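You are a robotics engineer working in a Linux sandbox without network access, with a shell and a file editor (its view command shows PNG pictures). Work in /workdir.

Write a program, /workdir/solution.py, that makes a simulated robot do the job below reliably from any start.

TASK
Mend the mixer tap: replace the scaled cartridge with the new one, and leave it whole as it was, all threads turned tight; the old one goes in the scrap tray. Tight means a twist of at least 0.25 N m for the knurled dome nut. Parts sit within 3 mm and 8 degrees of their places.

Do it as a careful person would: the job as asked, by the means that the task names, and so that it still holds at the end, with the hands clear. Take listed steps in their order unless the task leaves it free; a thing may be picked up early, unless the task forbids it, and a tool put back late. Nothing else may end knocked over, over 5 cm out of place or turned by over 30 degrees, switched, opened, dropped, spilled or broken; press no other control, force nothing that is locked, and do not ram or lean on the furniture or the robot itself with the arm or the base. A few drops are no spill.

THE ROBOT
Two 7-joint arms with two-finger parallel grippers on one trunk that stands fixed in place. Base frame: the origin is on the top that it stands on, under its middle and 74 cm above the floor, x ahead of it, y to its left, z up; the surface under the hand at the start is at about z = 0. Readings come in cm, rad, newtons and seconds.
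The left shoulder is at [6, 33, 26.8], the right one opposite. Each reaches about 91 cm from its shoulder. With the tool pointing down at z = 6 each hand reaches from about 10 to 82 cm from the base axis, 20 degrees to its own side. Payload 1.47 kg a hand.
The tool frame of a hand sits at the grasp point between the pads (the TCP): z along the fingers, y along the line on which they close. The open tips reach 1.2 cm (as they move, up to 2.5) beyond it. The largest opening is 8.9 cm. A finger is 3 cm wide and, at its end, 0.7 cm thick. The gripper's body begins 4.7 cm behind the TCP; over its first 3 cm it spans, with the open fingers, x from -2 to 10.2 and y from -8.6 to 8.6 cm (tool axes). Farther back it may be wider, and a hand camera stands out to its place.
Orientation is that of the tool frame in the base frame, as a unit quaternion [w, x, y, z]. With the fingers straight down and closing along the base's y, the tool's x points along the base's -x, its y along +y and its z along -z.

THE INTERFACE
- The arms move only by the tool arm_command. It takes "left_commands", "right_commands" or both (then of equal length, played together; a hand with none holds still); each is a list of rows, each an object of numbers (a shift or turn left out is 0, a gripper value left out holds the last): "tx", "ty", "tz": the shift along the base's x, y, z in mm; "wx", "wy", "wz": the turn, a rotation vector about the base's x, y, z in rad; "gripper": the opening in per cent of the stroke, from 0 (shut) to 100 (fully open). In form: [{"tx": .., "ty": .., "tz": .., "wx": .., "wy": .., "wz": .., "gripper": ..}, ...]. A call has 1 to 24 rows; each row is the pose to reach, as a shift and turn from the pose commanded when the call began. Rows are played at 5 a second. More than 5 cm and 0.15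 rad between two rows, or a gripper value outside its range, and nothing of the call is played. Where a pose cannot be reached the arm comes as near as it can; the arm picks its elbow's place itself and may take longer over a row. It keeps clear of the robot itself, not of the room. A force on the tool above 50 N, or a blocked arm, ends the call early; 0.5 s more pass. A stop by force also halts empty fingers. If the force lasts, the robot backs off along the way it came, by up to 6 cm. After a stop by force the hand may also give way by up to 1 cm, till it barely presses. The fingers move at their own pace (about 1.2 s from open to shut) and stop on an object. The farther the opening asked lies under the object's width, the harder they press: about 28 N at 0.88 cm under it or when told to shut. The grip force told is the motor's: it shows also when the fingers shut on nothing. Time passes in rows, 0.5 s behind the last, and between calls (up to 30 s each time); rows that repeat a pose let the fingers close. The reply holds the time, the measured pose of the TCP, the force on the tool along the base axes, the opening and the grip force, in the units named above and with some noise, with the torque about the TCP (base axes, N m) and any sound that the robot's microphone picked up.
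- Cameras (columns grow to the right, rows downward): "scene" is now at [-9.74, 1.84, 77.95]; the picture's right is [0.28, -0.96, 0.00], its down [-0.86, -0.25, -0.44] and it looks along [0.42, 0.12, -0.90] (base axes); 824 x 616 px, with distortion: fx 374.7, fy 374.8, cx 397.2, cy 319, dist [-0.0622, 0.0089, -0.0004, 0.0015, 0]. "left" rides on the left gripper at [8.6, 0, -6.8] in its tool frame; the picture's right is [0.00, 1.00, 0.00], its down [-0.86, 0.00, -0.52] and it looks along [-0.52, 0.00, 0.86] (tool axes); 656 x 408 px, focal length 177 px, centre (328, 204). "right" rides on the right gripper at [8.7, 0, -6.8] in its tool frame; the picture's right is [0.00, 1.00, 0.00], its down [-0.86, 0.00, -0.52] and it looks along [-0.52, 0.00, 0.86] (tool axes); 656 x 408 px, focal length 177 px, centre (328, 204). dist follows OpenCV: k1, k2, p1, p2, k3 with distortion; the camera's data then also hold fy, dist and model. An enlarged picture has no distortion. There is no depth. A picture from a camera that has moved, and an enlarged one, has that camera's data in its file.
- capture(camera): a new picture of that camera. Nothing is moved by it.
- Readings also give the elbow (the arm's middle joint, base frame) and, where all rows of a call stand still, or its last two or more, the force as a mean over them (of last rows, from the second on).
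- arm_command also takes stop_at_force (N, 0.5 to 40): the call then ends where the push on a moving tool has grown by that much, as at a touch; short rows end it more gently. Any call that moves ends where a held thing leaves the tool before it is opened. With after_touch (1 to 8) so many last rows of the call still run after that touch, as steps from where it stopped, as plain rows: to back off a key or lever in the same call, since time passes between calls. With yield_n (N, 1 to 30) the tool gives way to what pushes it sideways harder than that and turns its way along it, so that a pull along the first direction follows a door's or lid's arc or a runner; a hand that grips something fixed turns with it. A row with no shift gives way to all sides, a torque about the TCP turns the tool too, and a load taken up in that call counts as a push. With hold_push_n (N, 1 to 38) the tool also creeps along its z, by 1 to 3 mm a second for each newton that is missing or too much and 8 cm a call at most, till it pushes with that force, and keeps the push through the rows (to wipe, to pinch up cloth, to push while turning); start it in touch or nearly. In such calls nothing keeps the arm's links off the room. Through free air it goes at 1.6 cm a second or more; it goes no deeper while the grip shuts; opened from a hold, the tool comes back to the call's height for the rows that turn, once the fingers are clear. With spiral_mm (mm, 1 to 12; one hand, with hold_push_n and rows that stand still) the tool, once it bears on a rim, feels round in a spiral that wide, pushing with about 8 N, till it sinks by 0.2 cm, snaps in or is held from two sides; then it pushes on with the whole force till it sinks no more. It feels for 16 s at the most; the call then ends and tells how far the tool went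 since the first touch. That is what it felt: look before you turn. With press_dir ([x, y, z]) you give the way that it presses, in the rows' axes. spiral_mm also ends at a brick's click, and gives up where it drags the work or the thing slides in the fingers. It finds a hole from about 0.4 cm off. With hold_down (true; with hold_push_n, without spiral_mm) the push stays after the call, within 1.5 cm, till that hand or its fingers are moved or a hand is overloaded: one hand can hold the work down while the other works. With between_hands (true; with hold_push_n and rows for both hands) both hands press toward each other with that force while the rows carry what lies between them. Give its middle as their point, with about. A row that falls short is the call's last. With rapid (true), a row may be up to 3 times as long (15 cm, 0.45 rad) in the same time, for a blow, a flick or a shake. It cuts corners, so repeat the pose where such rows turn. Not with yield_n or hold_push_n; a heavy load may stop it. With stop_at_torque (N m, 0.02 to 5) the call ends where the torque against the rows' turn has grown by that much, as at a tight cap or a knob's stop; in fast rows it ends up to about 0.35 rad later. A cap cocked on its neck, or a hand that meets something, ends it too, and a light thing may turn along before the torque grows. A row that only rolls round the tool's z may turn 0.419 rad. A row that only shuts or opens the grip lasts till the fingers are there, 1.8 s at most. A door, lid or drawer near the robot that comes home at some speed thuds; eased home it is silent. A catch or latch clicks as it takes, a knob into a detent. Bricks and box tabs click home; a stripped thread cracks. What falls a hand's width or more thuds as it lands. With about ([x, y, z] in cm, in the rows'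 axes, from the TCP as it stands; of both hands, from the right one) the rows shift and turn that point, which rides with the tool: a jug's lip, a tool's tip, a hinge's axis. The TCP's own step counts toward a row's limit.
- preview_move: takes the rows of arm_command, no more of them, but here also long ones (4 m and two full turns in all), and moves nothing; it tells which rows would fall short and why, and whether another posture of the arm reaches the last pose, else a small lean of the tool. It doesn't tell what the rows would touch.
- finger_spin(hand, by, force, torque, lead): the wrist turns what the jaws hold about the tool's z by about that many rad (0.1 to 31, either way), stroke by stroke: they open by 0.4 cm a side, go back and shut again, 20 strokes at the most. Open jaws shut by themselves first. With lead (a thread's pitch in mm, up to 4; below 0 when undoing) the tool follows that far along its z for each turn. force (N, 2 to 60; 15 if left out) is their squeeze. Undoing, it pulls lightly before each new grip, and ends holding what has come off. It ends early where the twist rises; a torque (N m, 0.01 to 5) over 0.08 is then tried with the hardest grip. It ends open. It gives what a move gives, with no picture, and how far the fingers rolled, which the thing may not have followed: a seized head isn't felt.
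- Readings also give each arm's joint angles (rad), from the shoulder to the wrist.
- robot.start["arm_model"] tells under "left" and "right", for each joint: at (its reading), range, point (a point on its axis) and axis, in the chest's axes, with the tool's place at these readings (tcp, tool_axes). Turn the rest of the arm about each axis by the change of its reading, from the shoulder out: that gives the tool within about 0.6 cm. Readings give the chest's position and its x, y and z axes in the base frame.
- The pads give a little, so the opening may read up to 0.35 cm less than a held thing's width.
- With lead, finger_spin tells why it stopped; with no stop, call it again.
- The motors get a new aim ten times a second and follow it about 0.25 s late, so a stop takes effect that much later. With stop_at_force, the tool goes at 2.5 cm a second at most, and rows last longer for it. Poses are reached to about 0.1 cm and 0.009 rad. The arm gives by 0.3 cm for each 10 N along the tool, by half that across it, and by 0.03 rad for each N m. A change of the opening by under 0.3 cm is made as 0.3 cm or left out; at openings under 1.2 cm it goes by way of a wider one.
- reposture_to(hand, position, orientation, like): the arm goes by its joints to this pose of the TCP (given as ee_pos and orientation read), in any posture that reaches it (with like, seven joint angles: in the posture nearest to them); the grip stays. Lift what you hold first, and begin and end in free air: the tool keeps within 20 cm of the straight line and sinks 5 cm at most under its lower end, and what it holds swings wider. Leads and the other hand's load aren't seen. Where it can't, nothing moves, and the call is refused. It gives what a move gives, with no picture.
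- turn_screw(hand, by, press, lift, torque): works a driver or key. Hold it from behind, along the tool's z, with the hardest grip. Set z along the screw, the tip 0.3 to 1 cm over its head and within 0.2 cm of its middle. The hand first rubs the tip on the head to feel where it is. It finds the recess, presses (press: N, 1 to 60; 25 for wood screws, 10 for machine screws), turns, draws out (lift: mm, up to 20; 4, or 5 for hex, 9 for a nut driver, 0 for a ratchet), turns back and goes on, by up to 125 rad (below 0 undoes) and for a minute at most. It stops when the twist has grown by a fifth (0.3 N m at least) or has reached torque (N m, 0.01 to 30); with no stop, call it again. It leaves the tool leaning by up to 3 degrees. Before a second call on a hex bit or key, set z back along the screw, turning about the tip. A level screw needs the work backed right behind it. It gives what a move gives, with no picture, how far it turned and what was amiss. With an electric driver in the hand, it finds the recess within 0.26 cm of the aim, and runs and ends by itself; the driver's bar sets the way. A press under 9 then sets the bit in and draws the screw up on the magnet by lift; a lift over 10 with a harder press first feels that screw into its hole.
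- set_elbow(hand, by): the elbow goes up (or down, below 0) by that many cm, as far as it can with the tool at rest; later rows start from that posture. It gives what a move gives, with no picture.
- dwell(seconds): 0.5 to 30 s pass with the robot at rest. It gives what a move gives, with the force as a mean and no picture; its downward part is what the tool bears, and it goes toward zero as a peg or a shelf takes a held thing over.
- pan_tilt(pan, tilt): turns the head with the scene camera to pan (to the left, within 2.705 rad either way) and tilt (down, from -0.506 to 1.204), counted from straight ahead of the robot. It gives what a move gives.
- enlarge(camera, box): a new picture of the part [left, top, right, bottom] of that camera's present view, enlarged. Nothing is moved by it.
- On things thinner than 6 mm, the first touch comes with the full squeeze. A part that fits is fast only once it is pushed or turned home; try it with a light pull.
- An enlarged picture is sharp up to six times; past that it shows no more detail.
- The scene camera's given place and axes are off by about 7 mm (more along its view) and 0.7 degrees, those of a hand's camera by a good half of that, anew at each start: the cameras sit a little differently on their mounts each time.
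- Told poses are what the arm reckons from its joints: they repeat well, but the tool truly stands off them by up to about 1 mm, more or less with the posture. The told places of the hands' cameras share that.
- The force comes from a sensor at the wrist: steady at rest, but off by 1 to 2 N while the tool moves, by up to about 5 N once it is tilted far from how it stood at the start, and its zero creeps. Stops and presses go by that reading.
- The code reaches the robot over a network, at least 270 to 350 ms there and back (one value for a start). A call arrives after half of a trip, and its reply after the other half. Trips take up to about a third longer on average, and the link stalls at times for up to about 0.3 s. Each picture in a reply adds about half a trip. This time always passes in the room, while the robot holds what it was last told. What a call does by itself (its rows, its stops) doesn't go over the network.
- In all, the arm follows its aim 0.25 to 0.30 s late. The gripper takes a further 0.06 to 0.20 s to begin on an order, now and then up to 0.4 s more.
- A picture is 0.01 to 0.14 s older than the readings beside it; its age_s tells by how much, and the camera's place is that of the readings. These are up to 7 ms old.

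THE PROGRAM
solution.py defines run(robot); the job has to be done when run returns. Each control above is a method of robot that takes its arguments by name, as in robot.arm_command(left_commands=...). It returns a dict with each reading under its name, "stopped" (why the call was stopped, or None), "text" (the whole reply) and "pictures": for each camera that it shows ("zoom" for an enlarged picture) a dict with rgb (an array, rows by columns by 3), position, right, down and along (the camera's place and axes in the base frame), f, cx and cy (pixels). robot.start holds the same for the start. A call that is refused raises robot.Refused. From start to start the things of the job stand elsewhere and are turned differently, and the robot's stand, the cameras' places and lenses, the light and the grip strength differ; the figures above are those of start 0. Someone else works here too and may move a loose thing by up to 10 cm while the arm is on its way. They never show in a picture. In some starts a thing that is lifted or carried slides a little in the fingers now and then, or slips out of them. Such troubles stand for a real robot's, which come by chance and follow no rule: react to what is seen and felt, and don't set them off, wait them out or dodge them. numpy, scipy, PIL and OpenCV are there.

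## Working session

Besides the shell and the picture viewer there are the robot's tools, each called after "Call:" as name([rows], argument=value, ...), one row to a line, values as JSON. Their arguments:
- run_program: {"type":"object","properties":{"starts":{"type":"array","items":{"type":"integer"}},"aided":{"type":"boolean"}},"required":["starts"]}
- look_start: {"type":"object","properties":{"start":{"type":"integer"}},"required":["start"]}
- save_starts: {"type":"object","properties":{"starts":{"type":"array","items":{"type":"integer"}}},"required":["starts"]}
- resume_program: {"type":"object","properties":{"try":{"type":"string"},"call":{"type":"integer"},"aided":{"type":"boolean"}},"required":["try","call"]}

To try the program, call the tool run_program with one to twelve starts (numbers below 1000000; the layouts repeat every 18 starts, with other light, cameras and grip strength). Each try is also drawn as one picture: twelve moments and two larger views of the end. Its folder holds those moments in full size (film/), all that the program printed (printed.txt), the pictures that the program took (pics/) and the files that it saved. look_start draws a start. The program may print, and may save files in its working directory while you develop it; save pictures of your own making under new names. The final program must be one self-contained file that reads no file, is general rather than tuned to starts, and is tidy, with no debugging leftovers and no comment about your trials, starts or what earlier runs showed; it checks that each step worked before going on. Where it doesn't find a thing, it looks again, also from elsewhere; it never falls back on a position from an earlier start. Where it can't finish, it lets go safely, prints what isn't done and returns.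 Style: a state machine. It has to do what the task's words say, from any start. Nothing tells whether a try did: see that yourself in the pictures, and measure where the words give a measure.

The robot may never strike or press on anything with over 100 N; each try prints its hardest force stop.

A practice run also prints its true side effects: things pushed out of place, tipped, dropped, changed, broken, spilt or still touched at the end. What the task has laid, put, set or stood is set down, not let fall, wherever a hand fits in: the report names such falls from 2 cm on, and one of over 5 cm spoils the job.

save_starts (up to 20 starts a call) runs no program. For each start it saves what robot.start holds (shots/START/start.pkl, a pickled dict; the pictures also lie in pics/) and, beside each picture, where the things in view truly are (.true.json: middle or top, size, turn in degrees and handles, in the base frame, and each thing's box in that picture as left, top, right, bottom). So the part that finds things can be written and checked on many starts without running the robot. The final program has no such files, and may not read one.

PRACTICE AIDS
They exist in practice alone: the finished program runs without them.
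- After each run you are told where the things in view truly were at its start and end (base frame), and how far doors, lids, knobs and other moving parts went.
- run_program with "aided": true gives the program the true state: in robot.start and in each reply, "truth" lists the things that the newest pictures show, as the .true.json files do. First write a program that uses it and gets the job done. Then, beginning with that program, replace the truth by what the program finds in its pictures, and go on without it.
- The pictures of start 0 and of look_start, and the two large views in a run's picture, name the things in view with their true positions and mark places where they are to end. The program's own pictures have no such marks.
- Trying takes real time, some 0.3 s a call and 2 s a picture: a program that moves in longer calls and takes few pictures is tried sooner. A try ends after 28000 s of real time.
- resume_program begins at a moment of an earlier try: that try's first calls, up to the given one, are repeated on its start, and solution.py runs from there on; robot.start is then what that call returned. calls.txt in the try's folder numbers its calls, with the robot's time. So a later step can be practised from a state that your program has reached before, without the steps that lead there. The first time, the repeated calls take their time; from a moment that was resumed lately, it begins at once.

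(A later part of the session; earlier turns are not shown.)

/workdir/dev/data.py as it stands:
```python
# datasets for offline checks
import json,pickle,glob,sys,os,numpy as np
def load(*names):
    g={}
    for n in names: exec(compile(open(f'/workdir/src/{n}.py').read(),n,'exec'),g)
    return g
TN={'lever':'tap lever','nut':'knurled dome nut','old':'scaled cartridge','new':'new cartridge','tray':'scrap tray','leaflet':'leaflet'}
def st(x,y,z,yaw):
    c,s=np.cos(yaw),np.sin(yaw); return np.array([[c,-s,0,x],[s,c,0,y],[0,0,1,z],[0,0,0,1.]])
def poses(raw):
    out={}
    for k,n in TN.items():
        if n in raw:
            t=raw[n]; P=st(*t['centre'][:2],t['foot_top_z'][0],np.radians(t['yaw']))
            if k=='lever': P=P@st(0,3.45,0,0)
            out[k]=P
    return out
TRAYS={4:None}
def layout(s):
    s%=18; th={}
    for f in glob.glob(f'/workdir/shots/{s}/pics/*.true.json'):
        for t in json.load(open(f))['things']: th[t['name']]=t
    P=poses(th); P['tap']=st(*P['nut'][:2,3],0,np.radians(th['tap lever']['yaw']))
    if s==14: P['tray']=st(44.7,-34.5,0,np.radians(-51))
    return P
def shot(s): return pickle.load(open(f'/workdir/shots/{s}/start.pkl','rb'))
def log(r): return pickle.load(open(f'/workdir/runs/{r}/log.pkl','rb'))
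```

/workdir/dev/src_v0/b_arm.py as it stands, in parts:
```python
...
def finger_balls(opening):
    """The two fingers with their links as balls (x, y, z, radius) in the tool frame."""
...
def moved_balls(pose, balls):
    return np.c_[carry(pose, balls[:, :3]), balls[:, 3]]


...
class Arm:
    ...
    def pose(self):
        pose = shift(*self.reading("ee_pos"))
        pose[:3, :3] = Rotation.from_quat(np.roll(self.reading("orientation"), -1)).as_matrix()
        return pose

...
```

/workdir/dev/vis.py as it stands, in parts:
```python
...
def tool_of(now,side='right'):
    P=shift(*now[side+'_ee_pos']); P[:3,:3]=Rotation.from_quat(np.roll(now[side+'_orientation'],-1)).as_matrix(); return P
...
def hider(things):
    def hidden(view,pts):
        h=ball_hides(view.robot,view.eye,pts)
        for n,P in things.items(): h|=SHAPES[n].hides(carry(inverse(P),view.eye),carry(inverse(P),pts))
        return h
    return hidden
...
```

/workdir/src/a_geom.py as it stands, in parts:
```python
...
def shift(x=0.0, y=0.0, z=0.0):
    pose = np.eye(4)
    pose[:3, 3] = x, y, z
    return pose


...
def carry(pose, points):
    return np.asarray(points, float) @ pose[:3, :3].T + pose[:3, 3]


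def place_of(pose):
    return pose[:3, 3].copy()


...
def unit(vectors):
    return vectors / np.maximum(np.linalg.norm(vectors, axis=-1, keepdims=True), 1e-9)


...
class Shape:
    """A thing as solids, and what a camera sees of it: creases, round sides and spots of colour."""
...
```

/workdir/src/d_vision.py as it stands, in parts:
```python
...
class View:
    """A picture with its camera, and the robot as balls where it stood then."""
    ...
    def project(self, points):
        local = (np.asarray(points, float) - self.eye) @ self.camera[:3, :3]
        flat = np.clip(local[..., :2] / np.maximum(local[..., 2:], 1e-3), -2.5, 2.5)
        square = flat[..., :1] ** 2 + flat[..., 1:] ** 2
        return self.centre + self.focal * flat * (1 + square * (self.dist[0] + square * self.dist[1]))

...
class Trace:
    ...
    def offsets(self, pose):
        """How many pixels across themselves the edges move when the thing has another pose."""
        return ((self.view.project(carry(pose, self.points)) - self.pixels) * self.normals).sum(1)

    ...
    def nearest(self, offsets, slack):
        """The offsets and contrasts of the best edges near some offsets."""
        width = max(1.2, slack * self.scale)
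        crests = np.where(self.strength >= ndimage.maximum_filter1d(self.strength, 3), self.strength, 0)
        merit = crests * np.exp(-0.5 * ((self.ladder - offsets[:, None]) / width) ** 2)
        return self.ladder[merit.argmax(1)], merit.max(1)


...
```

View /workdir/dev/m.png

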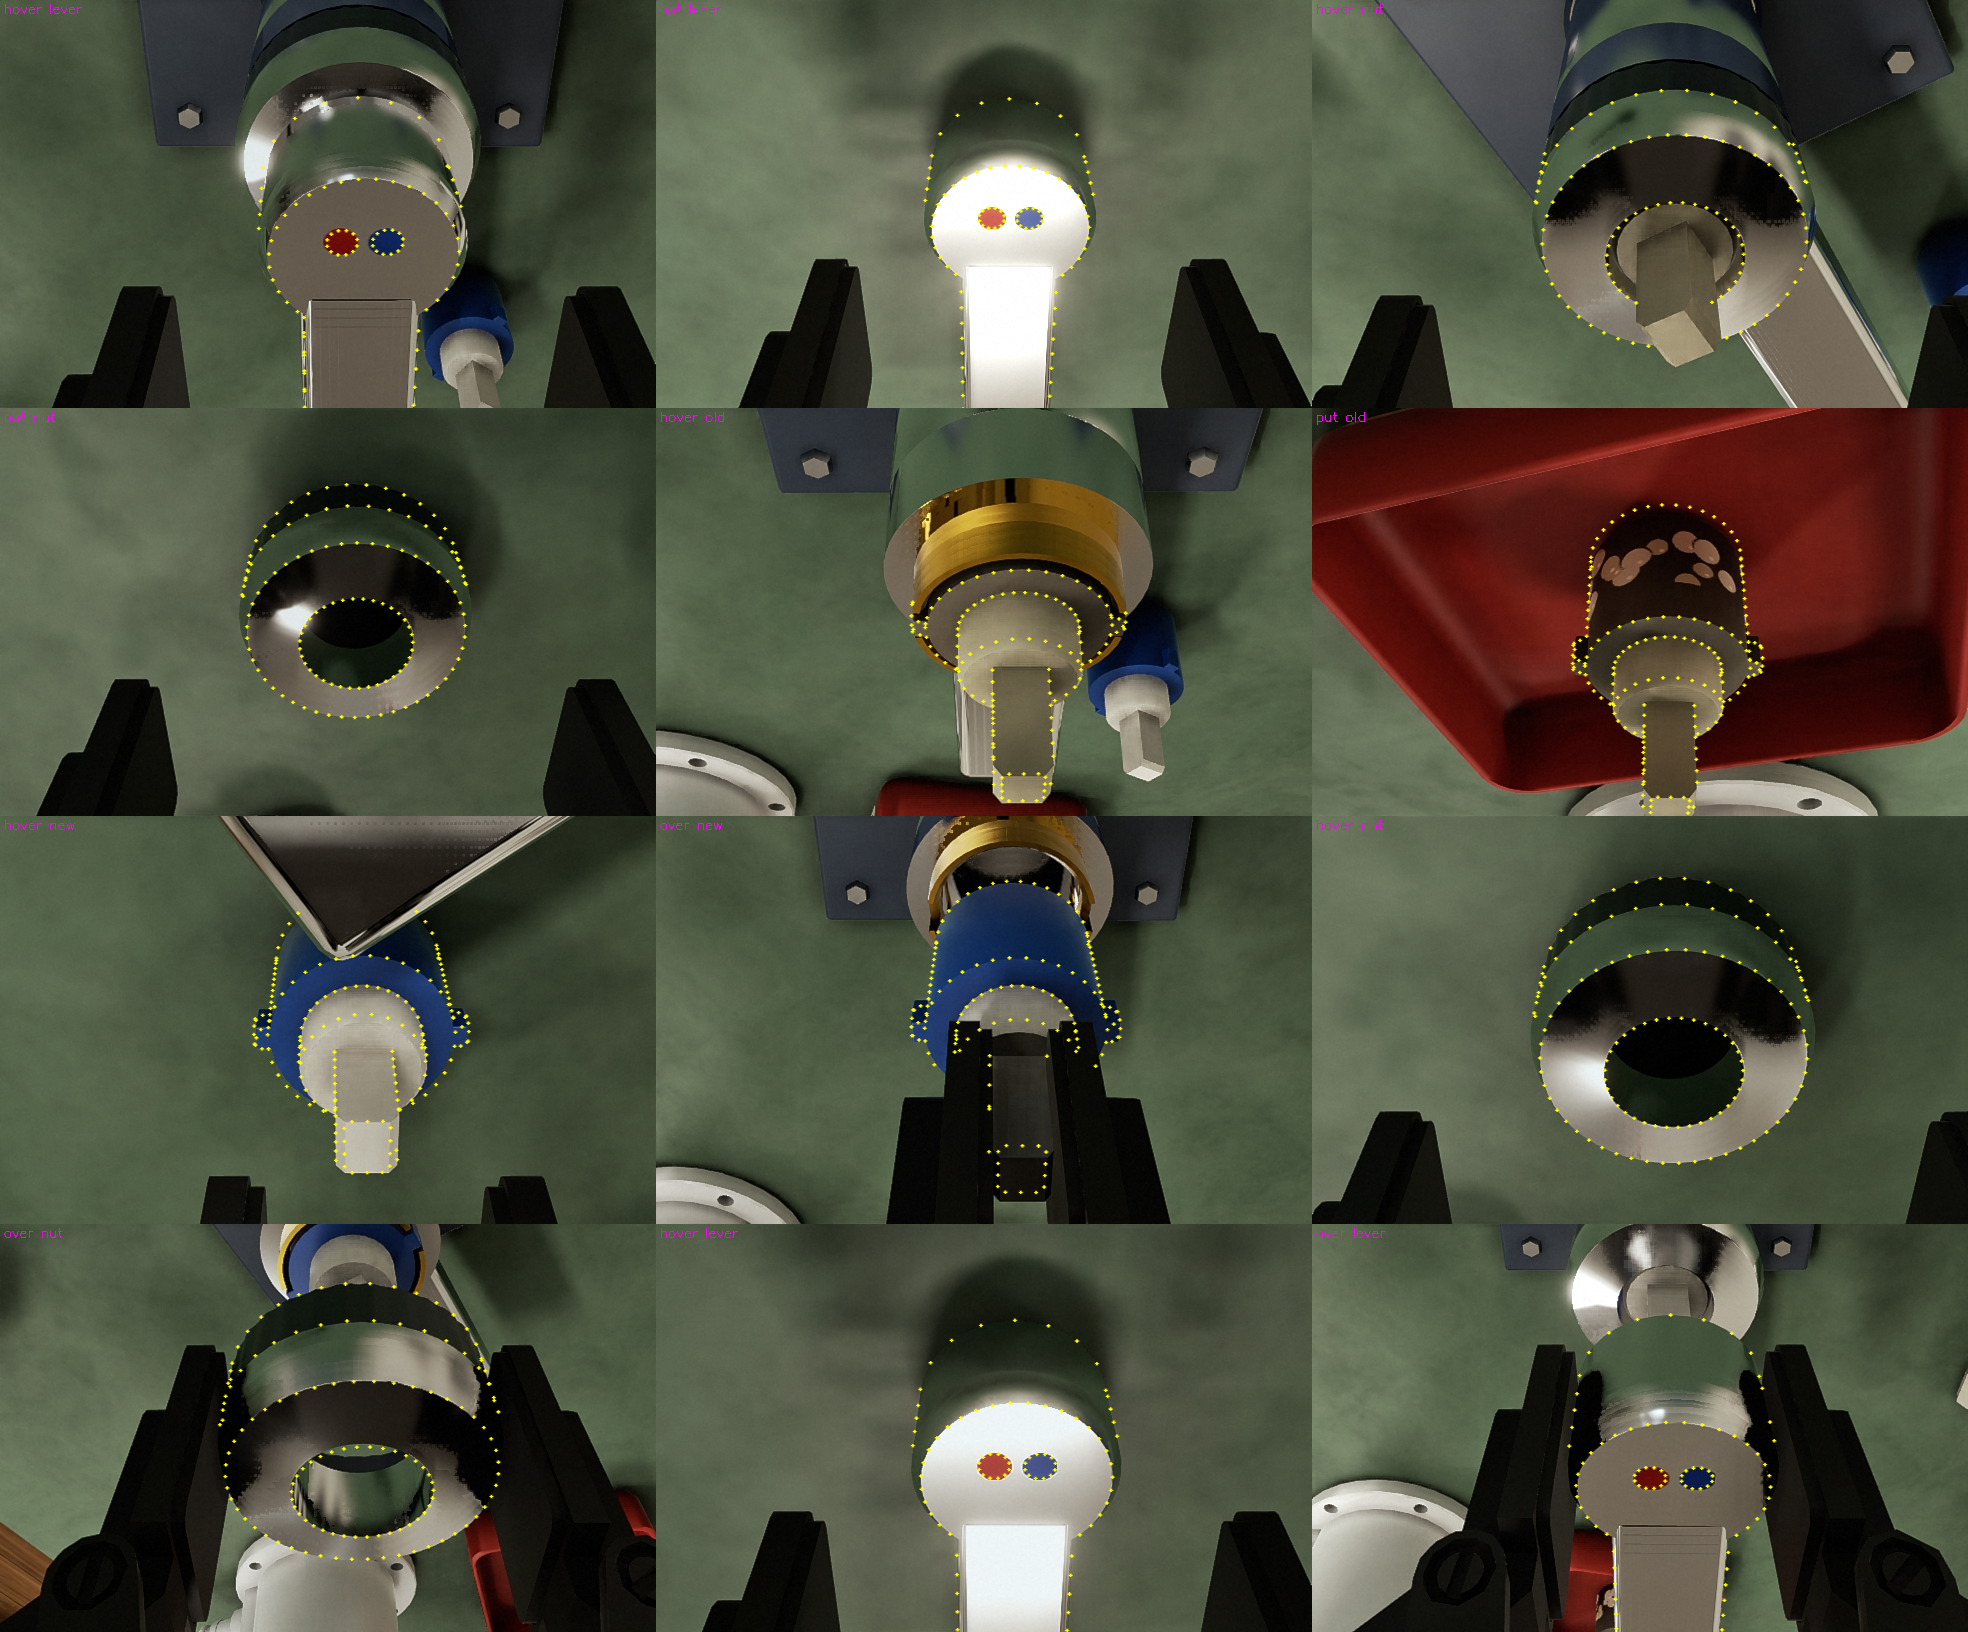

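```bash
cd /workdir/dev && cat > dims.py <<'E'
from vis import *
import scipy.sparse as sp_
cal=pickle.load(open('/workdir/dev/cal0.pkl','rb'))
def groups(sh,pts):
    # group id of each traced point: index of crease, or 100+barrel
    ids=[]
    for k,line in enumerate(sh.creases):
        ids+= [k]*len(Shape(sh.solids[:1],[line],spacing=sh.spacing).points)
    ids=np.array(ids); d=np.linalg.norm(pts[:,None]-sh.points,axis=2); g=ids[d.argmin(1)]
    for i in np.where(d.min(1)>1e-6)[0]: g[i]=100+np.argmin([abs(np.hypot(*pts[i,:2])-b[0]) for b in sh.barrels])
    return g
for names in (('lever',),('nut',),('old','new')):
    rows=[]; nv=0
    for r,(C,T) in cal.items():
        for i,e in enumerate(log(r)):
            w=e['tag'].split()
            if w[0]=='tap' and names==('lever',): w=['hover','lever']
            if w[0] not in('hover','put','lifted','over','carried','gripped','mounted') or w[1] not in names: continue
            n=w[1]; tr=poses(e['truth'])
            if n not in tr or e['truth'][TN[n]]['tilt']>0 or (r=='014_start12' and i>50): continue
            tool=tool_of(e['now']); v=View(e['pic'],C,moved_balls(tool,finger_balls(e['now']['right_grip_width'])))
            P=tr[n]; things={k:p for k,p in tr.items() if k not in(n,'tray')}; things['tap']=T; h=hider(things)
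            P=shift(*(T-layout(int(r.split('start')[1]))['tap'])[:3,3])@P
            if n=='lever': P=P@shift(y=-0.03)
            f=Fit(SHAPES[n],[v],P,np.array([.15,.15,.1,0,0,0.01]),h)
            if f.support<.6: continue
            t=f.traces[0]; off,wt=t.nearest(np.zeros(len(t.points)),0.05)
            base=t.offsets(f.pose); d0=place_of(f.pose)-place_of(P)
            def rate(dp): return ((v.project(carry(f.pose,t.points+1e-3*dp))-t.pixels)*t.normals).sum(1)/1e-3/t.scale
            g=groups(SHAPES[n],t.points); p=t.points
            cen=np.zeros((len(p),3))
            if n=='lever': cen[g==2]=[-.4,.4,0]; cen[g==3]=[.4,.4,0]
            rad=unit((p-cen)*[1,1,0]); sx=np.sign(p)*[1,0,0]; sy=np.sign(p)*[0,1,0]
            B=np.c_[rate(rad),rate(sx),rate(sy),rate(0*p+[0,0,1])]
            Jp=np.column_stack([rate(0*p+f.pose[k,:3]) for k in range(3)])
            rows.append((g,B,Jp,off/t.scale,wt,d0))
    G=sorted(set(np.concatenate([r[0] for r in rows]))); sh=SHAPES[names[0]]
    isring=lambda k: k>=100 or len(sh.creases[k])>10
    N=4*len(G)+3*len(rows); x=np.zeros(N)
    for it in range(8):
        H=np.zeros((N,N)); b=np.zeros(N)
        for k,gk in enumerate(G):
            s=[.1,1e-4,1e-4,.15] if isring(gk) else [1e-4,.1,.1,.15]
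            if names==('lever',) and gk in(2,3): s=[.1,.05,.05,.1]
            H[range(4*k,4*k+4),range(4*k,4*k+4)]+=np.array(s)**-2.
        for j,(g,B,Jp,o,wt,d0) in enumerate(rows):
            A=np.zeros((len(g),N)); gi=np.searchsorted(G,g); c=4*len(G)+3*j
            for q in range(4): A[np.arange(len(g)),4*gi+q]=B[:,q]
            A[:,c:c+3]=Jp; res=o-A@x; W=wt**2/.03**2/(1+(res/.02)**2*(it>0))
            H+=A.T@(W[:,None]*A); b+=A.T@(W*o)
            H[range(c,c+3),range(c,c+3)]+=np.array([.07,.07,.04])**-2.; b[c:c+3]-=d0/np.array([.07,.07,.04])**2
        x=np.linalg.solve(H,b)
    print(names,len(rows),'pose resid',np.mean([r[5]+x[4*len(G)+3*j:][:3] for j,r in enumerate(rows)],0))
    for k,gk in enumerate(G):
        ws=np.concatenate([r[4][r[0]==gk] for r in rows])
        print('  ',gk,sh.barrels[gk-100] if gk>=100 else np.array(sh.creases[gk][0],float),x[4*k:4*k+4].round(3).tolist(),'n',len(ws),'w',ws.mean().round(2))
E
python3 dims.py
```

```text
('lever',) 59 pose resid [ 0.    0.05 -0.  ]
   0 [1.7 0.  2.6] [-0.003, 0.0, 0.0, -0.07] n 1652 w 0.72
   1 [1.93 0.   0.  ] [-0.006, 0.0, -0.0, -0.063] n 482 w 0.64
   2 [-0.12  0.4   2.64] [0.014, -0.01, -0.006, -0.074] n 708 w 0.82
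   3 [0.68 0.4  2.64] [0.019, -0.005, -0.007, -0.074] n 708 w 0.78
   4 [-1.08 -1.5   2.57] [0.0, -0.007, 0.005, -0.106] n 653 w 0.78
   5 [-1.08 -1.5   2.15] [0.0, -0.004, 0.006, -0.124] n 342 w 0.6
   100 (1.9, 0.3, 2.2) [-0.015, 0.0, -0.0, 0.0] n 413 w 0.64
('nut',) 34 pose resid [-0.   -0.01 -0.  ]
   0 [1.22 0.   2.6 ] [-0.002, -0.0, 0.0, -0.073] n 1108 w 0.77
   1 [2.4  0.   2.32] [-0.029, -0.0, 0.0, -0.039] n 1545 w 0.67
   2 [2.63 0.   1.1 ] [0.002, 0.0, -0.0, 0.033] n 554 w 0.65
   3 [2.63 0.   0.  ] [-0.005, -0.0, 0.0, -0.016] n 558 w 0.73
   100 (2.62, 0, 1.75) [-0.004, 0.0, -0.0, 0.0] n 329 w 0.53
('old', 'new') 40 pose resid [ 0.01  0.01 -0.  ]
   0 [1.77 0.   0.  ] [-0.031, -0.0, 0.0, -0.019] n 506 w 0.33
   1 [1.77 0.   3.2 ] [-0.029, -0.0, 0.0, -0.08] n 1090 w 0.55
   2 [1.15 0.   3.2 ] [-0.004, -0.0, 0.0, -0.082] n 787 w 0.67
   3 [1.13 0.   4.2 ] [0.013, 0.0, -0.0, -0.055] n 582 w 0.33
   4 [-0.5 -0.5  4.3] [-0.0, 0.002, -0.025, -0.0] n 184 w 0.65
   5 [ 0.5 -0.5  4.3] [-0.0, 0.006, -0.057, -0.0] n 138 w 0.68
   6 [0.5 0.5 4.3] [-0.0, -0.006, 0.003, 0.0] n 208 w 0.67
   7 [-0.5  0.5  4.3] [0.0, -0.01, 0.053, -0.0] n 185 w 0.66
   8 [-0.36 -0.5   6.5 ] [0.0, -0.011, -0.008, -0.04] n 533 w 0.65
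   9 [-1.75 -0.21  2.55] [-0.0, -0.011, 0.011, -0.118] n 67 w 0.49
   10 [-1.75 -0.21  3.1 ] [-0.0, -0.036, 0.024, -0.029] n 160 w 0.65
   11 [ 1.75 -0.21  2.55] [-0.0, -0.009, 0.012, -0.115] n 66 w 0.52
   12 [ 1.75 -0.21  3.1 ] [-0.0, -0.04, 0.022, -0.027] n 160 w 0.64
   13 [-2.02 -0.21  2.55] [-0.0, -0.029, -0.051, 0.0] n 48 w 0.59
   14 [-2.02  0.21  2.55] [-0.0, -0.028, -0.044, -0.0] n 64 w 0.63
   15 [ 2.02 -0.21  2.55] [-0.0, -0.032, -0.069, -0.0] n 47 w 0.65
   16 [2.02 0.21 2.55] [-0.0, -0.032, -0.031, 0.0] n 65 w 0.63
   100 (1.76, 0, 3.2) [-0.036, -0.0, -0.0, 0.0] n 788 w 0.56
   101 (1.15, 3.2, 4.1) [-0.009, 0.0, -0.0, 0.0] n 283 w 0.55
```

```bash
cd /workdir; ls -la . src dev; wc -l src/*.py dev/*.py
```

```text
.:
total 68
drwxr-xr-x  8 agent agent  4096 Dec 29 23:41 .
drwxr-xr-x 22 root  root   4096 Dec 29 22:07 ..
drwxr-xr-x  3 agent agent  4096 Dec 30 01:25 dev
drwxr-xr-x  2 agent agent  4096 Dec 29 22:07 pics
drwxr-xr-x 22 agent agent  4096 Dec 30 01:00 runs
drwxr-xr-x 20 agent agent  4096 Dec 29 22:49 shots
-rw-r--r--  1 agent agent 36572 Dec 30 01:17 solution.py
drwxr-xr-x  2 agent agent  4096 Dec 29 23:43 src
drwxr-xr-x  3 agent agent  4096 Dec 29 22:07 start0

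dev:
total 24848
drwxr-xr-x 3 agent agent    4096 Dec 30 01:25 .
drwxr-xr-x 8 agent agent    4096 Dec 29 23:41 ..
-rw-r--r-- 1 agent agent     915 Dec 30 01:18 c1.py
-rw-r--r-- 1 agent agent    1800 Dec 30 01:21 cal0.pkl
-rw-r--r-- 1 agent agent    2162 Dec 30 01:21 cal0.py
-rw-r--r-- 1 agent agent     240 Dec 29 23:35 cal009.npy
-rw-r--r-- 1 agent agent    1162 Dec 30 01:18 data.py
-rw-r--r-- 1 agent agent    3467 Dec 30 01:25 dims.py
-rw-r--r-- 1 agent agent    1448 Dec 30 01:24 f1.py
-rw-r--r-- 1 agent agent    2043 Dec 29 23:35 g1.py
-rw-r--r-- 1 agent agent    2010 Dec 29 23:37 g2.py
-rw-r--r-- 1 agent agent    1239 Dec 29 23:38 g3.py
-rw-r--r-- 1 agent agent     814 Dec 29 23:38 g4.py
-rw-r--r-- 1 agent agent    1439 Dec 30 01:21 h2.py
-rw-r--r-- 1 agent agent    2003 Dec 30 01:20 hough.py
-rw-r--r-- 1 agent agent   12427 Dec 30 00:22 job0.py
-rw-r--r-- 1 agent agent     942 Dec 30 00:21 lm.py
-rw-r--r-- 1 agent agent 3904194 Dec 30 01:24 m.png
-rw-r--r-- 1 agent agent     644 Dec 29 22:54 mont.py
-rw-r--r-- 1 agent agent 2192929 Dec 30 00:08 sheet_left_0.png
-rw-r--r-- 1 agent agent 2216295 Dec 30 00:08 sheet_left_1.png
-rw-r--r-- 1 agent agent 2137845 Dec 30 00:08 sheet_left_2.png
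-rw-r--r-- 1 agent agent 2225291 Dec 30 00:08 sheet_right_0.png
-rw-r--r-- 1 agent agent 2162480 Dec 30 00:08 sheet_right_1.png
-rw-r--r-- 1 agent agent 2141876 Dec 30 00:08 sheet_right_2.png
-rw-r--r-- 1 agent agent 2728082 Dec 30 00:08 sheet_scene_0.png
-rw-r--r-- 1 agent agent 2756445 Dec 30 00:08 sheet_scene_1.png
-rw-r--r-- 1 agent agent 2820353 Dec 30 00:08 sheet_scene_2.png
drwxr-xr-x 2 agent agent    4096 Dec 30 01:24 src_v0
-rw-r--r-- 1 agent agent    1016 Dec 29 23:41 t1.py
-rw-r--r-- 1 agent agent     768 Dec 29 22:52 tab.py
-rw-r--r-- 1 agent agent    1833 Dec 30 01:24 vis.py
-rw-r--r-- 1 agent agent     815 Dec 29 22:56 x1.py
-rw-r--r-- 1 agent agent    1096 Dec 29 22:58 x2.py
-rw-r--r-- 1 agent agent     489 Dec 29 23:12 x3.py
-rw-r--r-- 1 agent agent    1314 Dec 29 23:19 x4.py
-rw-r--r-- 1 agent agent    1362 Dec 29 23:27 x5.py
-rw-r--r-- 1 agent agent    2027 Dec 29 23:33 x6.py
-rw-r--r-- 1 agent agent    3168 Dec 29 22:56 xlib.py

src:
total 52
drwxr-xr-x 2 agent agent 4096 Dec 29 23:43 .
drwxr-xr-x 8 agent agent 4096 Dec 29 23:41 ..
-rw-r--r-- 1 agent agent 6215 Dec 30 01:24 a_geom.py
-rw-r--r-- 1 agent agent 8046 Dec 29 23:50 b_arm.py
-rw-r--r-- 1 agent agent 4803 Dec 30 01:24 c_parts.py
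-rw-r--r-- 1 agent agent 9585 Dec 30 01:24 d_vision.py
-rw-r--r-- 1 agent agent 6181 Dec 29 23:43 e_plan.py
  177 src/a_geom.py
  179 src/b_arm.py
   77 src/c_parts.py
  175 src/d_vision.py
  118 src/e_plan.py
   17 dev/c1.py
   35 dev/cal0.py
   27 dev/data.py
   56 dev/dims.py
   23 dev/f1.py
   33 dev/g1.py
   34 dev/g2.py
   21 dev/g3.py
   12 dev/g4.py
   21 dev/h2.py
   32 dev/hough.py
  193 dev/job0.py
   12 dev/lm.py
   12 dev/mont.py
   17 dev/t1.py
   15 dev/tab.py
   30 dev/vis.py
   23 dev/x1.py
   26 dev/x2.py
   12 dev/x3.py
   27 dev/x4.py
   27 dev/x5.py
   38 dev/x6.py
   59 dev/xlib.py
 1528 total
```

```bash
cd /workdir; cat src/a_geom.py src/b_arm.py
```

```text
"""Replace the cartridge of a mixer tap.

Lengths are in cm, angles in rad, forces in N. A pose is a 4 x 4 matrix in the
base frame. The origin of a part lies on its axis, at its foot; the spout of the
tap and the handle of the lever point along their -y.
"""
import itertools
from functools import cached_property

import cv2
import numpy as np
from scipy import ndimage
from scipy.optimize import least_squares
from scipy.spatial import ConvexHull
from scipy.spatial.transform import Rotation


class Setback(Exception):
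    """A step did not work out; the job takes stock and tries again."""


# ---------------------------------------------------------------- poses

def shift(x=0.0, y=0.0, z=0.0):
    pose = np.eye(4)
    pose[:3, 3] = x, y, z
    return pose


def turn(x=0.0, y=0.0, z=0.0):
    pose = np.eye(4)
    pose[:3, :3] = cv2.Rodrigues(np.array([x, y, z], float))[0]
    return pose


def standing(x, y, z=0.0, yaw=0.0):
    return shift(x, y, z) @ turn(z=yaw)


def inverse(pose):
    return np.linalg.inv(pose)


def carry(pose, points):
    return np.asarray(points, float) @ pose[:3, :3].T + pose[:3, 3]


def place_of(pose):
    return pose[:3, 3].copy()


def rotvec_of(pose):
    return Rotation.from_matrix(pose[:3, :3]).as_rotvec()


def yaw_of(pose):
    return np.arctan2(pose[1, 0], pose[0, 0])


def tilt_of(pose):
    return np.arccos(np.clip(pose[2, 2], -1.0, 1.0))


def apart(a, b):
    """Distance and angle between two poses."""
    return np.linalg.norm(a[:3, 3] - b[:3, 3]), np.linalg.norm(rotvec_of(inverse(a) @ b))


def blend(a, b, share):
    pose = turn(*share * rotvec_of(b @ inverse(a))) @ a
    pose[:3, 3] = a[:3, 3] + share * (b[:3, 3] - a[:3, 3])
    return pose


def wrapped(angle, period=2 * np.pi):
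    return (angle + period / 2) % period - period / 2


def unit(vectors):
    return vectors / np.maximum(np.linalg.norm(vectors, axis=-1, keepdims=True), 1e-9)


DOWN = turn(x=np.pi)


# ---------------------------------------------------------------- shapes

class Solid:
    """The convex hull of some points."""

    def __init__(self, points):
        self.corners = np.array(points, float)
        bounds = np.c_[np.r_[np.eye(3), -np.eye(3)], np.r_[-self.corners.max(0), self.corners.min(0)]]
        planes = np.unique(np.round(np.r_[ConvexHull(self.corners).equations, bounds], 5), axis=0)
        self.normals, self.offsets = planes[:, :3], planes[:, 3]

    def distance(self, points):
        """A lower bound of the distance from the surface; below 0 inside."""
        return (points @ self.normals.T + self.offsets).max(-1)

    def entry(self, eye, points, skin=0.0):
        """The share of the way from the eye to each point at which the solid begins, else inf."""
        outside = self.normals @ eye + self.offsets + skin
        rate = (points - eye) @ self.normals.T
        share = -outside / np.where(np.abs(rate) < 1e-9, 1e-9, rate)
        enters = np.where(rate <= -1e-9, share, 0.0).max(1)
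        leaves = np.where(rate > -1e-9, share, np.inf).min(1)
        return np.where(enters < leaves, enters, np.inf)


def circle(radius, z=0.0, count=32):
    angles = np.arange(count) * 2 * np.pi / count
    return np.c_[radius * np.cos(angles), radius * np.sin(angles), np.full(count, z)]


def lathe(*profile):
    return Solid(np.vstack([circle(radius, z) for radius, z in profile]))


def grid(xs, ys, zs):
    return np.array(list(itertools.product(xs, ys, zs)), float)


def block(xs, ys, zs):
    return Solid(grid(xs, ys, zs))


def beam(*sections):
    """A bar along y; each section is (y, half width, bottom, top)."""
    return Solid([(x, y, z) for y, half, bottom, top in sections for x in (-half, half) for z in (bottom, top)])


def ring(radius, z, x=0.0, y=0.0, count=36):
    """A closed line whose sides touch a level circle."""
    corners = circle(radius / np.cos(np.pi / count), z, count) + [x, y, 0]
    return np.r_[corners, corners[:1]]


def frame_of(xs, ys, z):
    """A closed line round a level rectangle."""
    return [(xs[i], ys[j], z) for i, j in ((0, 0), (1, 0), (1, 1), (0, 1), (0, 0))]


class Shape:
    """A thing as solids, and what a camera sees of it: creases, round sides and spots of colour."""

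    def __init__(self, solids, creases=(), barrels=(), spots=(), spacing=0.35):
        self.solids, self.barrels, self.spacing = list(solids), list(barrels), spacing
        self.creases, self.spots = list(creases), list(spots)
        points, tangents = [np.zeros((0, 3))], [np.zeros((0, 3))]
        for line in self.creases:
            for a, b in zip(np.array(line[:-1], float), np.array(line[1:], float)):
                count = max(1, round(np.linalg.norm(b - a) / spacing))
                points.append(a + np.outer((np.arange(count) + 0.5) / count, b - a))
                tangents.append(np.tile(unit(b - a), (count, 1)))
        self.points, self.tangents = np.vstack(points), np.vstack(tangents)
        self.corners = np.vstack([solid.corners for solid in self.solids])
        self.middle = (self.corners.min(0) + self.corners.max(0)) / 2
        self.radius = np.linalg.norm(self.corners - self.middle, axis=1).max()

    def hides(self, eye, points):
        """Which points the thing hides from an eye, all in its own frame."""
        return np.any([solid.entry(eye, points, skin=0.04) < 1 for solid in self.solids], axis=0)

    def edges(self, eye):
        """Points and directions of the edges that an eye sees, all in the thing's own frame."""
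        points, tangents = [self.points], [self.tangents]
        away, bearing = np.hypot(*eye[:2]), np.arctan2(eye[1], eye[0])
        for (radius, low, high), side in itertools.product(self.barrels, (-1, 1)):
            if away > 1.1 * radius:
                angle = bearing + side * np.arccos(radius / away)
                heights = np.arange(low + self.spacing / 2, high, self.spacing)
                points.append(np.array([(radius * np.cos(angle), radius * np.sin(angle), z) for z in heights]))
                tangents.append(np.tile([0.0, 0.0, 1.0], (len(heights), 1)))
        points, tangents = np.vstack(points), np.vstack(tangents)
        seen = ~self.hides(eye, points)
        return points[seen], tangents[seen]


# ---------------------------------------------------------------- arms

STROKE = 8.9
ROLL_LIMIT = 2.75
ROWS_PER_CALL = 20


def tip_reach(opening):
    """How far the finger tips stand beyond the TCP: they swing forward as they shut."""
    return np.sqrt(5.47 ** 2 - (3.5 - (STROKE - opening) / 2) ** 2) - 3.0


def finger_balls(opening):
    """The two fingers with their links as balls (x, y, z, radius) in the tool frame."""
    one = [(x * half, out, -back, radius)
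           for half, out, back, radius in ((0.6, 0.35, 0.4, 0.4), (0.8, 0.4, 1.1, 0.45), (1.0, 0.4, 1.8, 0.45),
                                           (1.0, 0.6, 2.6, 0.65), (0.8, 0.9, 3.5, 0.9), (0.7, 1.2, 4.7, 1.1),
                                           (0.5, 2.6, 6.1, 1.5))
           for x in (-1, 0, 1)]
    one = np.array(one) + [0, opening / 2, tip_reach(opening), 0]
    return np.r_[one, one * [1, -1, 1, 1]]


PALM_BALLS = np.array([
    (0, -3.2, -7, 2.5), (0, 0, -7, 2.5), (0, 3.2, -7, 2.5), (0, -2.4, -11, 3.9), (0, 2.4, -11, 3.9),
    (0, -5.8, -14.5, 1.9), (0, 5.8, -14.5, 1.9), (0, 0, -15, 4.5), (0, 0, -20, 4.6), (0, 0, -25, 5.6),
    (8.7, 0, -6.9, 2.3), (6.7, 0, -9, 1.4), (4.8, 0, -11, 1.4), (-4.4, 0, -10.5, 3.0)])


def moved_balls(pose, balls):
    return np.c_[carry(pose, balls[:, :3]), balls[:, 3]]


class Link:
    """Passes calls to the robot and keeps the newest readings."""

    def __init__(self, robot):
        self.robot = robot
        self.now = robot.start

    def call(self, name, **arguments):
        try:
            reply = getattr(self.robot, name)(**arguments)
        except self.robot.Refused as refusal:
            raise Setback(f"{name} was refused: {refusal}") from refusal
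        if "left_ee_pos" in reply:
            self.now = reply
        return reply


class Arm:
    """One arm: its readings, its kinematics and its moves."""

    def __init__(self, link, side):
        self.link, self.side = link, side
        model = link.now["arm_model"][side]
        chest = np.array(link.now["chest position"])
        self.rest = np.array(model["at"])
        self.limits = np.array(model["range"])
        self.axes = unit(np.array(model["axis"]))
        self.pivots = np.array(model["point"]) + chest
        self.rest_tool = self.pose
        self.shoulder = self.pivots[0]
        self.sense = np.sign(self.axes[0, 2])
        self.aim = self.pose

    def reading(self, name):
        return np.array(self.link.now[f"{self.side}_{name}"], float)

    @property
    def pose(self):
        pose = shift(*self.reading("ee_pos"))
        pose[:3, :3] = Rotation.from_quat(np.roll(self.reading("orientation"), -1)).as_matrix()
        return pose

    @property
    def opening(self):
        return float(self.reading("grip_width"))

    @property
    def force(self):
        return self.reading("ft_force")

    def polar(self, point):
        """Distance and bearing of a point from the arm's foot."""
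        x, y = np.asarray(point)[:2] - self.shoulder[:2]
        return np.hypot(x, y), np.arctan2(y, x)

    def roll(self, tool):
        """The wrist's roll from its middle, where the camera faces away from the arm's foot."""
        return wrapped(yaw_of(tool) - self.polar(tool[:3, 3] - 25 * tool[:3, 2])[1])

    def forward(self, joints):
        """The tool's pose and each joint's axis and pivot at these joint angles."""
        chain, axes, pivots = np.eye(4), [], []
        for axis, pivot, angle in zip(self.axes, self.pivots, joints - self.rest):
            axes.append(chain[:3, :3] @ axis)
            pivots.append(carry(chain, pivot))
            chain = chain @ shift(*pivot) @ turn(*axis * angle) @ shift(*-pivot)
        return chain @ self.rest_tool, np.array(axes), np.array(pivots)

    def posture(self, tool):
        """The joint angles with the elbow on top that reach a pose, or None."""
        upper, fore, bend, kink = 29.77, 35.12, 0.177, 0.223
        wrist = tool[:3, 3] - 24.7 * tool[:3, 2]
        reach, bearing = self.polar(wrist)
        out, up = reach - 7.6, wrist[2] - self.shoulder[2]
        span = np.clip(np.hypot(out, up), 12.0, 64.0)
        lift = np.arctan2(out, up) - bend - np.arccos((upper ** 2 + span ** 2 - fore ** 2) / (2 * upper * span))
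        elbow = np.pi + bend + kink - np.arccos((upper ** 2 + fore ** 2 - span ** 2) / (2 * upper * fore))
        joints = np.array([self.sense * bearing, lift, 0, elbow, 0, np.pi - lift - elbow, -self.sense * self.roll(tool)])
        free = [0, 1, 3, 4, 5, 6]
        for _ in range(20):
            pose, axes, pivots = self.forward(joints)
            miss = np.r_[tool[:3, 3] - pose[:3, 3], 20 * rotvec_of(tool @ inverse(pose))]
            if np.linalg.norm(miss) < 0.03:
                inside = (joints > self.limits[:, 0] + 0.05) & (joints < self.limits[:, 1] - 0.05)
                return joints if inside.all() and abs(joints[6]) < ROLL_LIMIT and joints[3] > 0.7 else None
            rates = np.c_[np.cross(axes, pose[:3, 3] - pivots), 20 * axes][free]
            step = np.linalg.solve(rates @ rates.T + 0.3 * np.eye(6), rates @ miss)
            joints[free] += step / max(1.0, np.abs(step).max() / 0.4)
        return None

    def link_balls(self, joints):
        """The forearm and the upper arm as balls."""
        pivots = self.forward(joints)[2]
        return np.r_[np.c_[np.linspace(pivots[4], pivots[3], 6), np.linspace(5.5, 7.0, 6)],
                     np.c_[np.linspace(pivots[2], pivots[1], 5), np.full(5, 7.5)]]

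    def rows(self, poses, opening=None):
        rows, turned = [], np.zeros(3)
        for pose in poses:
            short = rotvec_of(pose @ inverse(self.aim))
            turned = min((short + laps * 2 * np.pi * unit(short) for laps in (0, -1, 1)),
                         key=lambda way: np.linalg.norm(way - turned))
            step = np.r_[10 * (pose[:3, 3] - self.aim[:3, 3]), turned]
            rows.append(dict(zip(("tx", "ty", "tz", "wx", "wy", "wz"), step.tolist())))
            if opening is not None:
                rows[-1]["gripper"] = float(np.clip(100 * opening / STROKE, 0, 100))
        return {f"{self.side}_commands": rows}

    def can_follow(self, poses):
        """Asks the robot whether it can go through these poses without meeting itself."""
        chosen = np.unique(np.linspace(0, len(poses) - 1, 24).round().astype(int))
        reply = self.link.call("preview_move", **self.rows([poses[i] for i in chosen]))
        self.verdict = reply["text"]
        return "fall short" not in reply["text"]

    def play(self, poses, opening=None, **options):
        """Plays poses as rows; tells why the arm stopped early, or None."""
        for first in range(0, len(poses), ROWS_PER_CALL):
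            batch = poses[first:first + ROWS_PER_CALL]
            reply = self.link.call("arm_command", **self.rows(batch, opening), **options)
            if reply["stopped"] or "hold_push_n" in options:
                self.aim = self.pose
                return reply["stopped"]
            self.aim = batch[-1]
        return None

    def line(self, goal, step=3.0, opening=None, **options):
        """Moves the tool straight to a pose; tells why it stopped early, or None."""
        distance, angle = apart(self.aim, goal)
        count = int(max(1, np.ceil(distance / step), np.ceil(angle / 0.13)))
        return self.play([blend(self.aim, goal, (i + 1) / count) for i in range(count)], opening, **options)

    def grip(self, opening):
        self.play([self.aim], opening)

    def settle(self, tool):
        """Takes the usual posture at a pose close by."""
        joints = self.posture(tool)
        if joints is None or np.abs(joints - self.reading("joint angles")).max() < 0.08:
            return
        quaternion = np.roll(Rotation.from_matrix(tool[:3, :3]).as_quat(), 1)
        self.link.call("reposture_to", hand=self.side, position=tool[:3, 3].tolist(),
                       orientation=quaternion.tolist(), like=joints.tolist())
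        self.aim = tool if apart(self.pose, tool)[0] < 0.3 else self.pose
```

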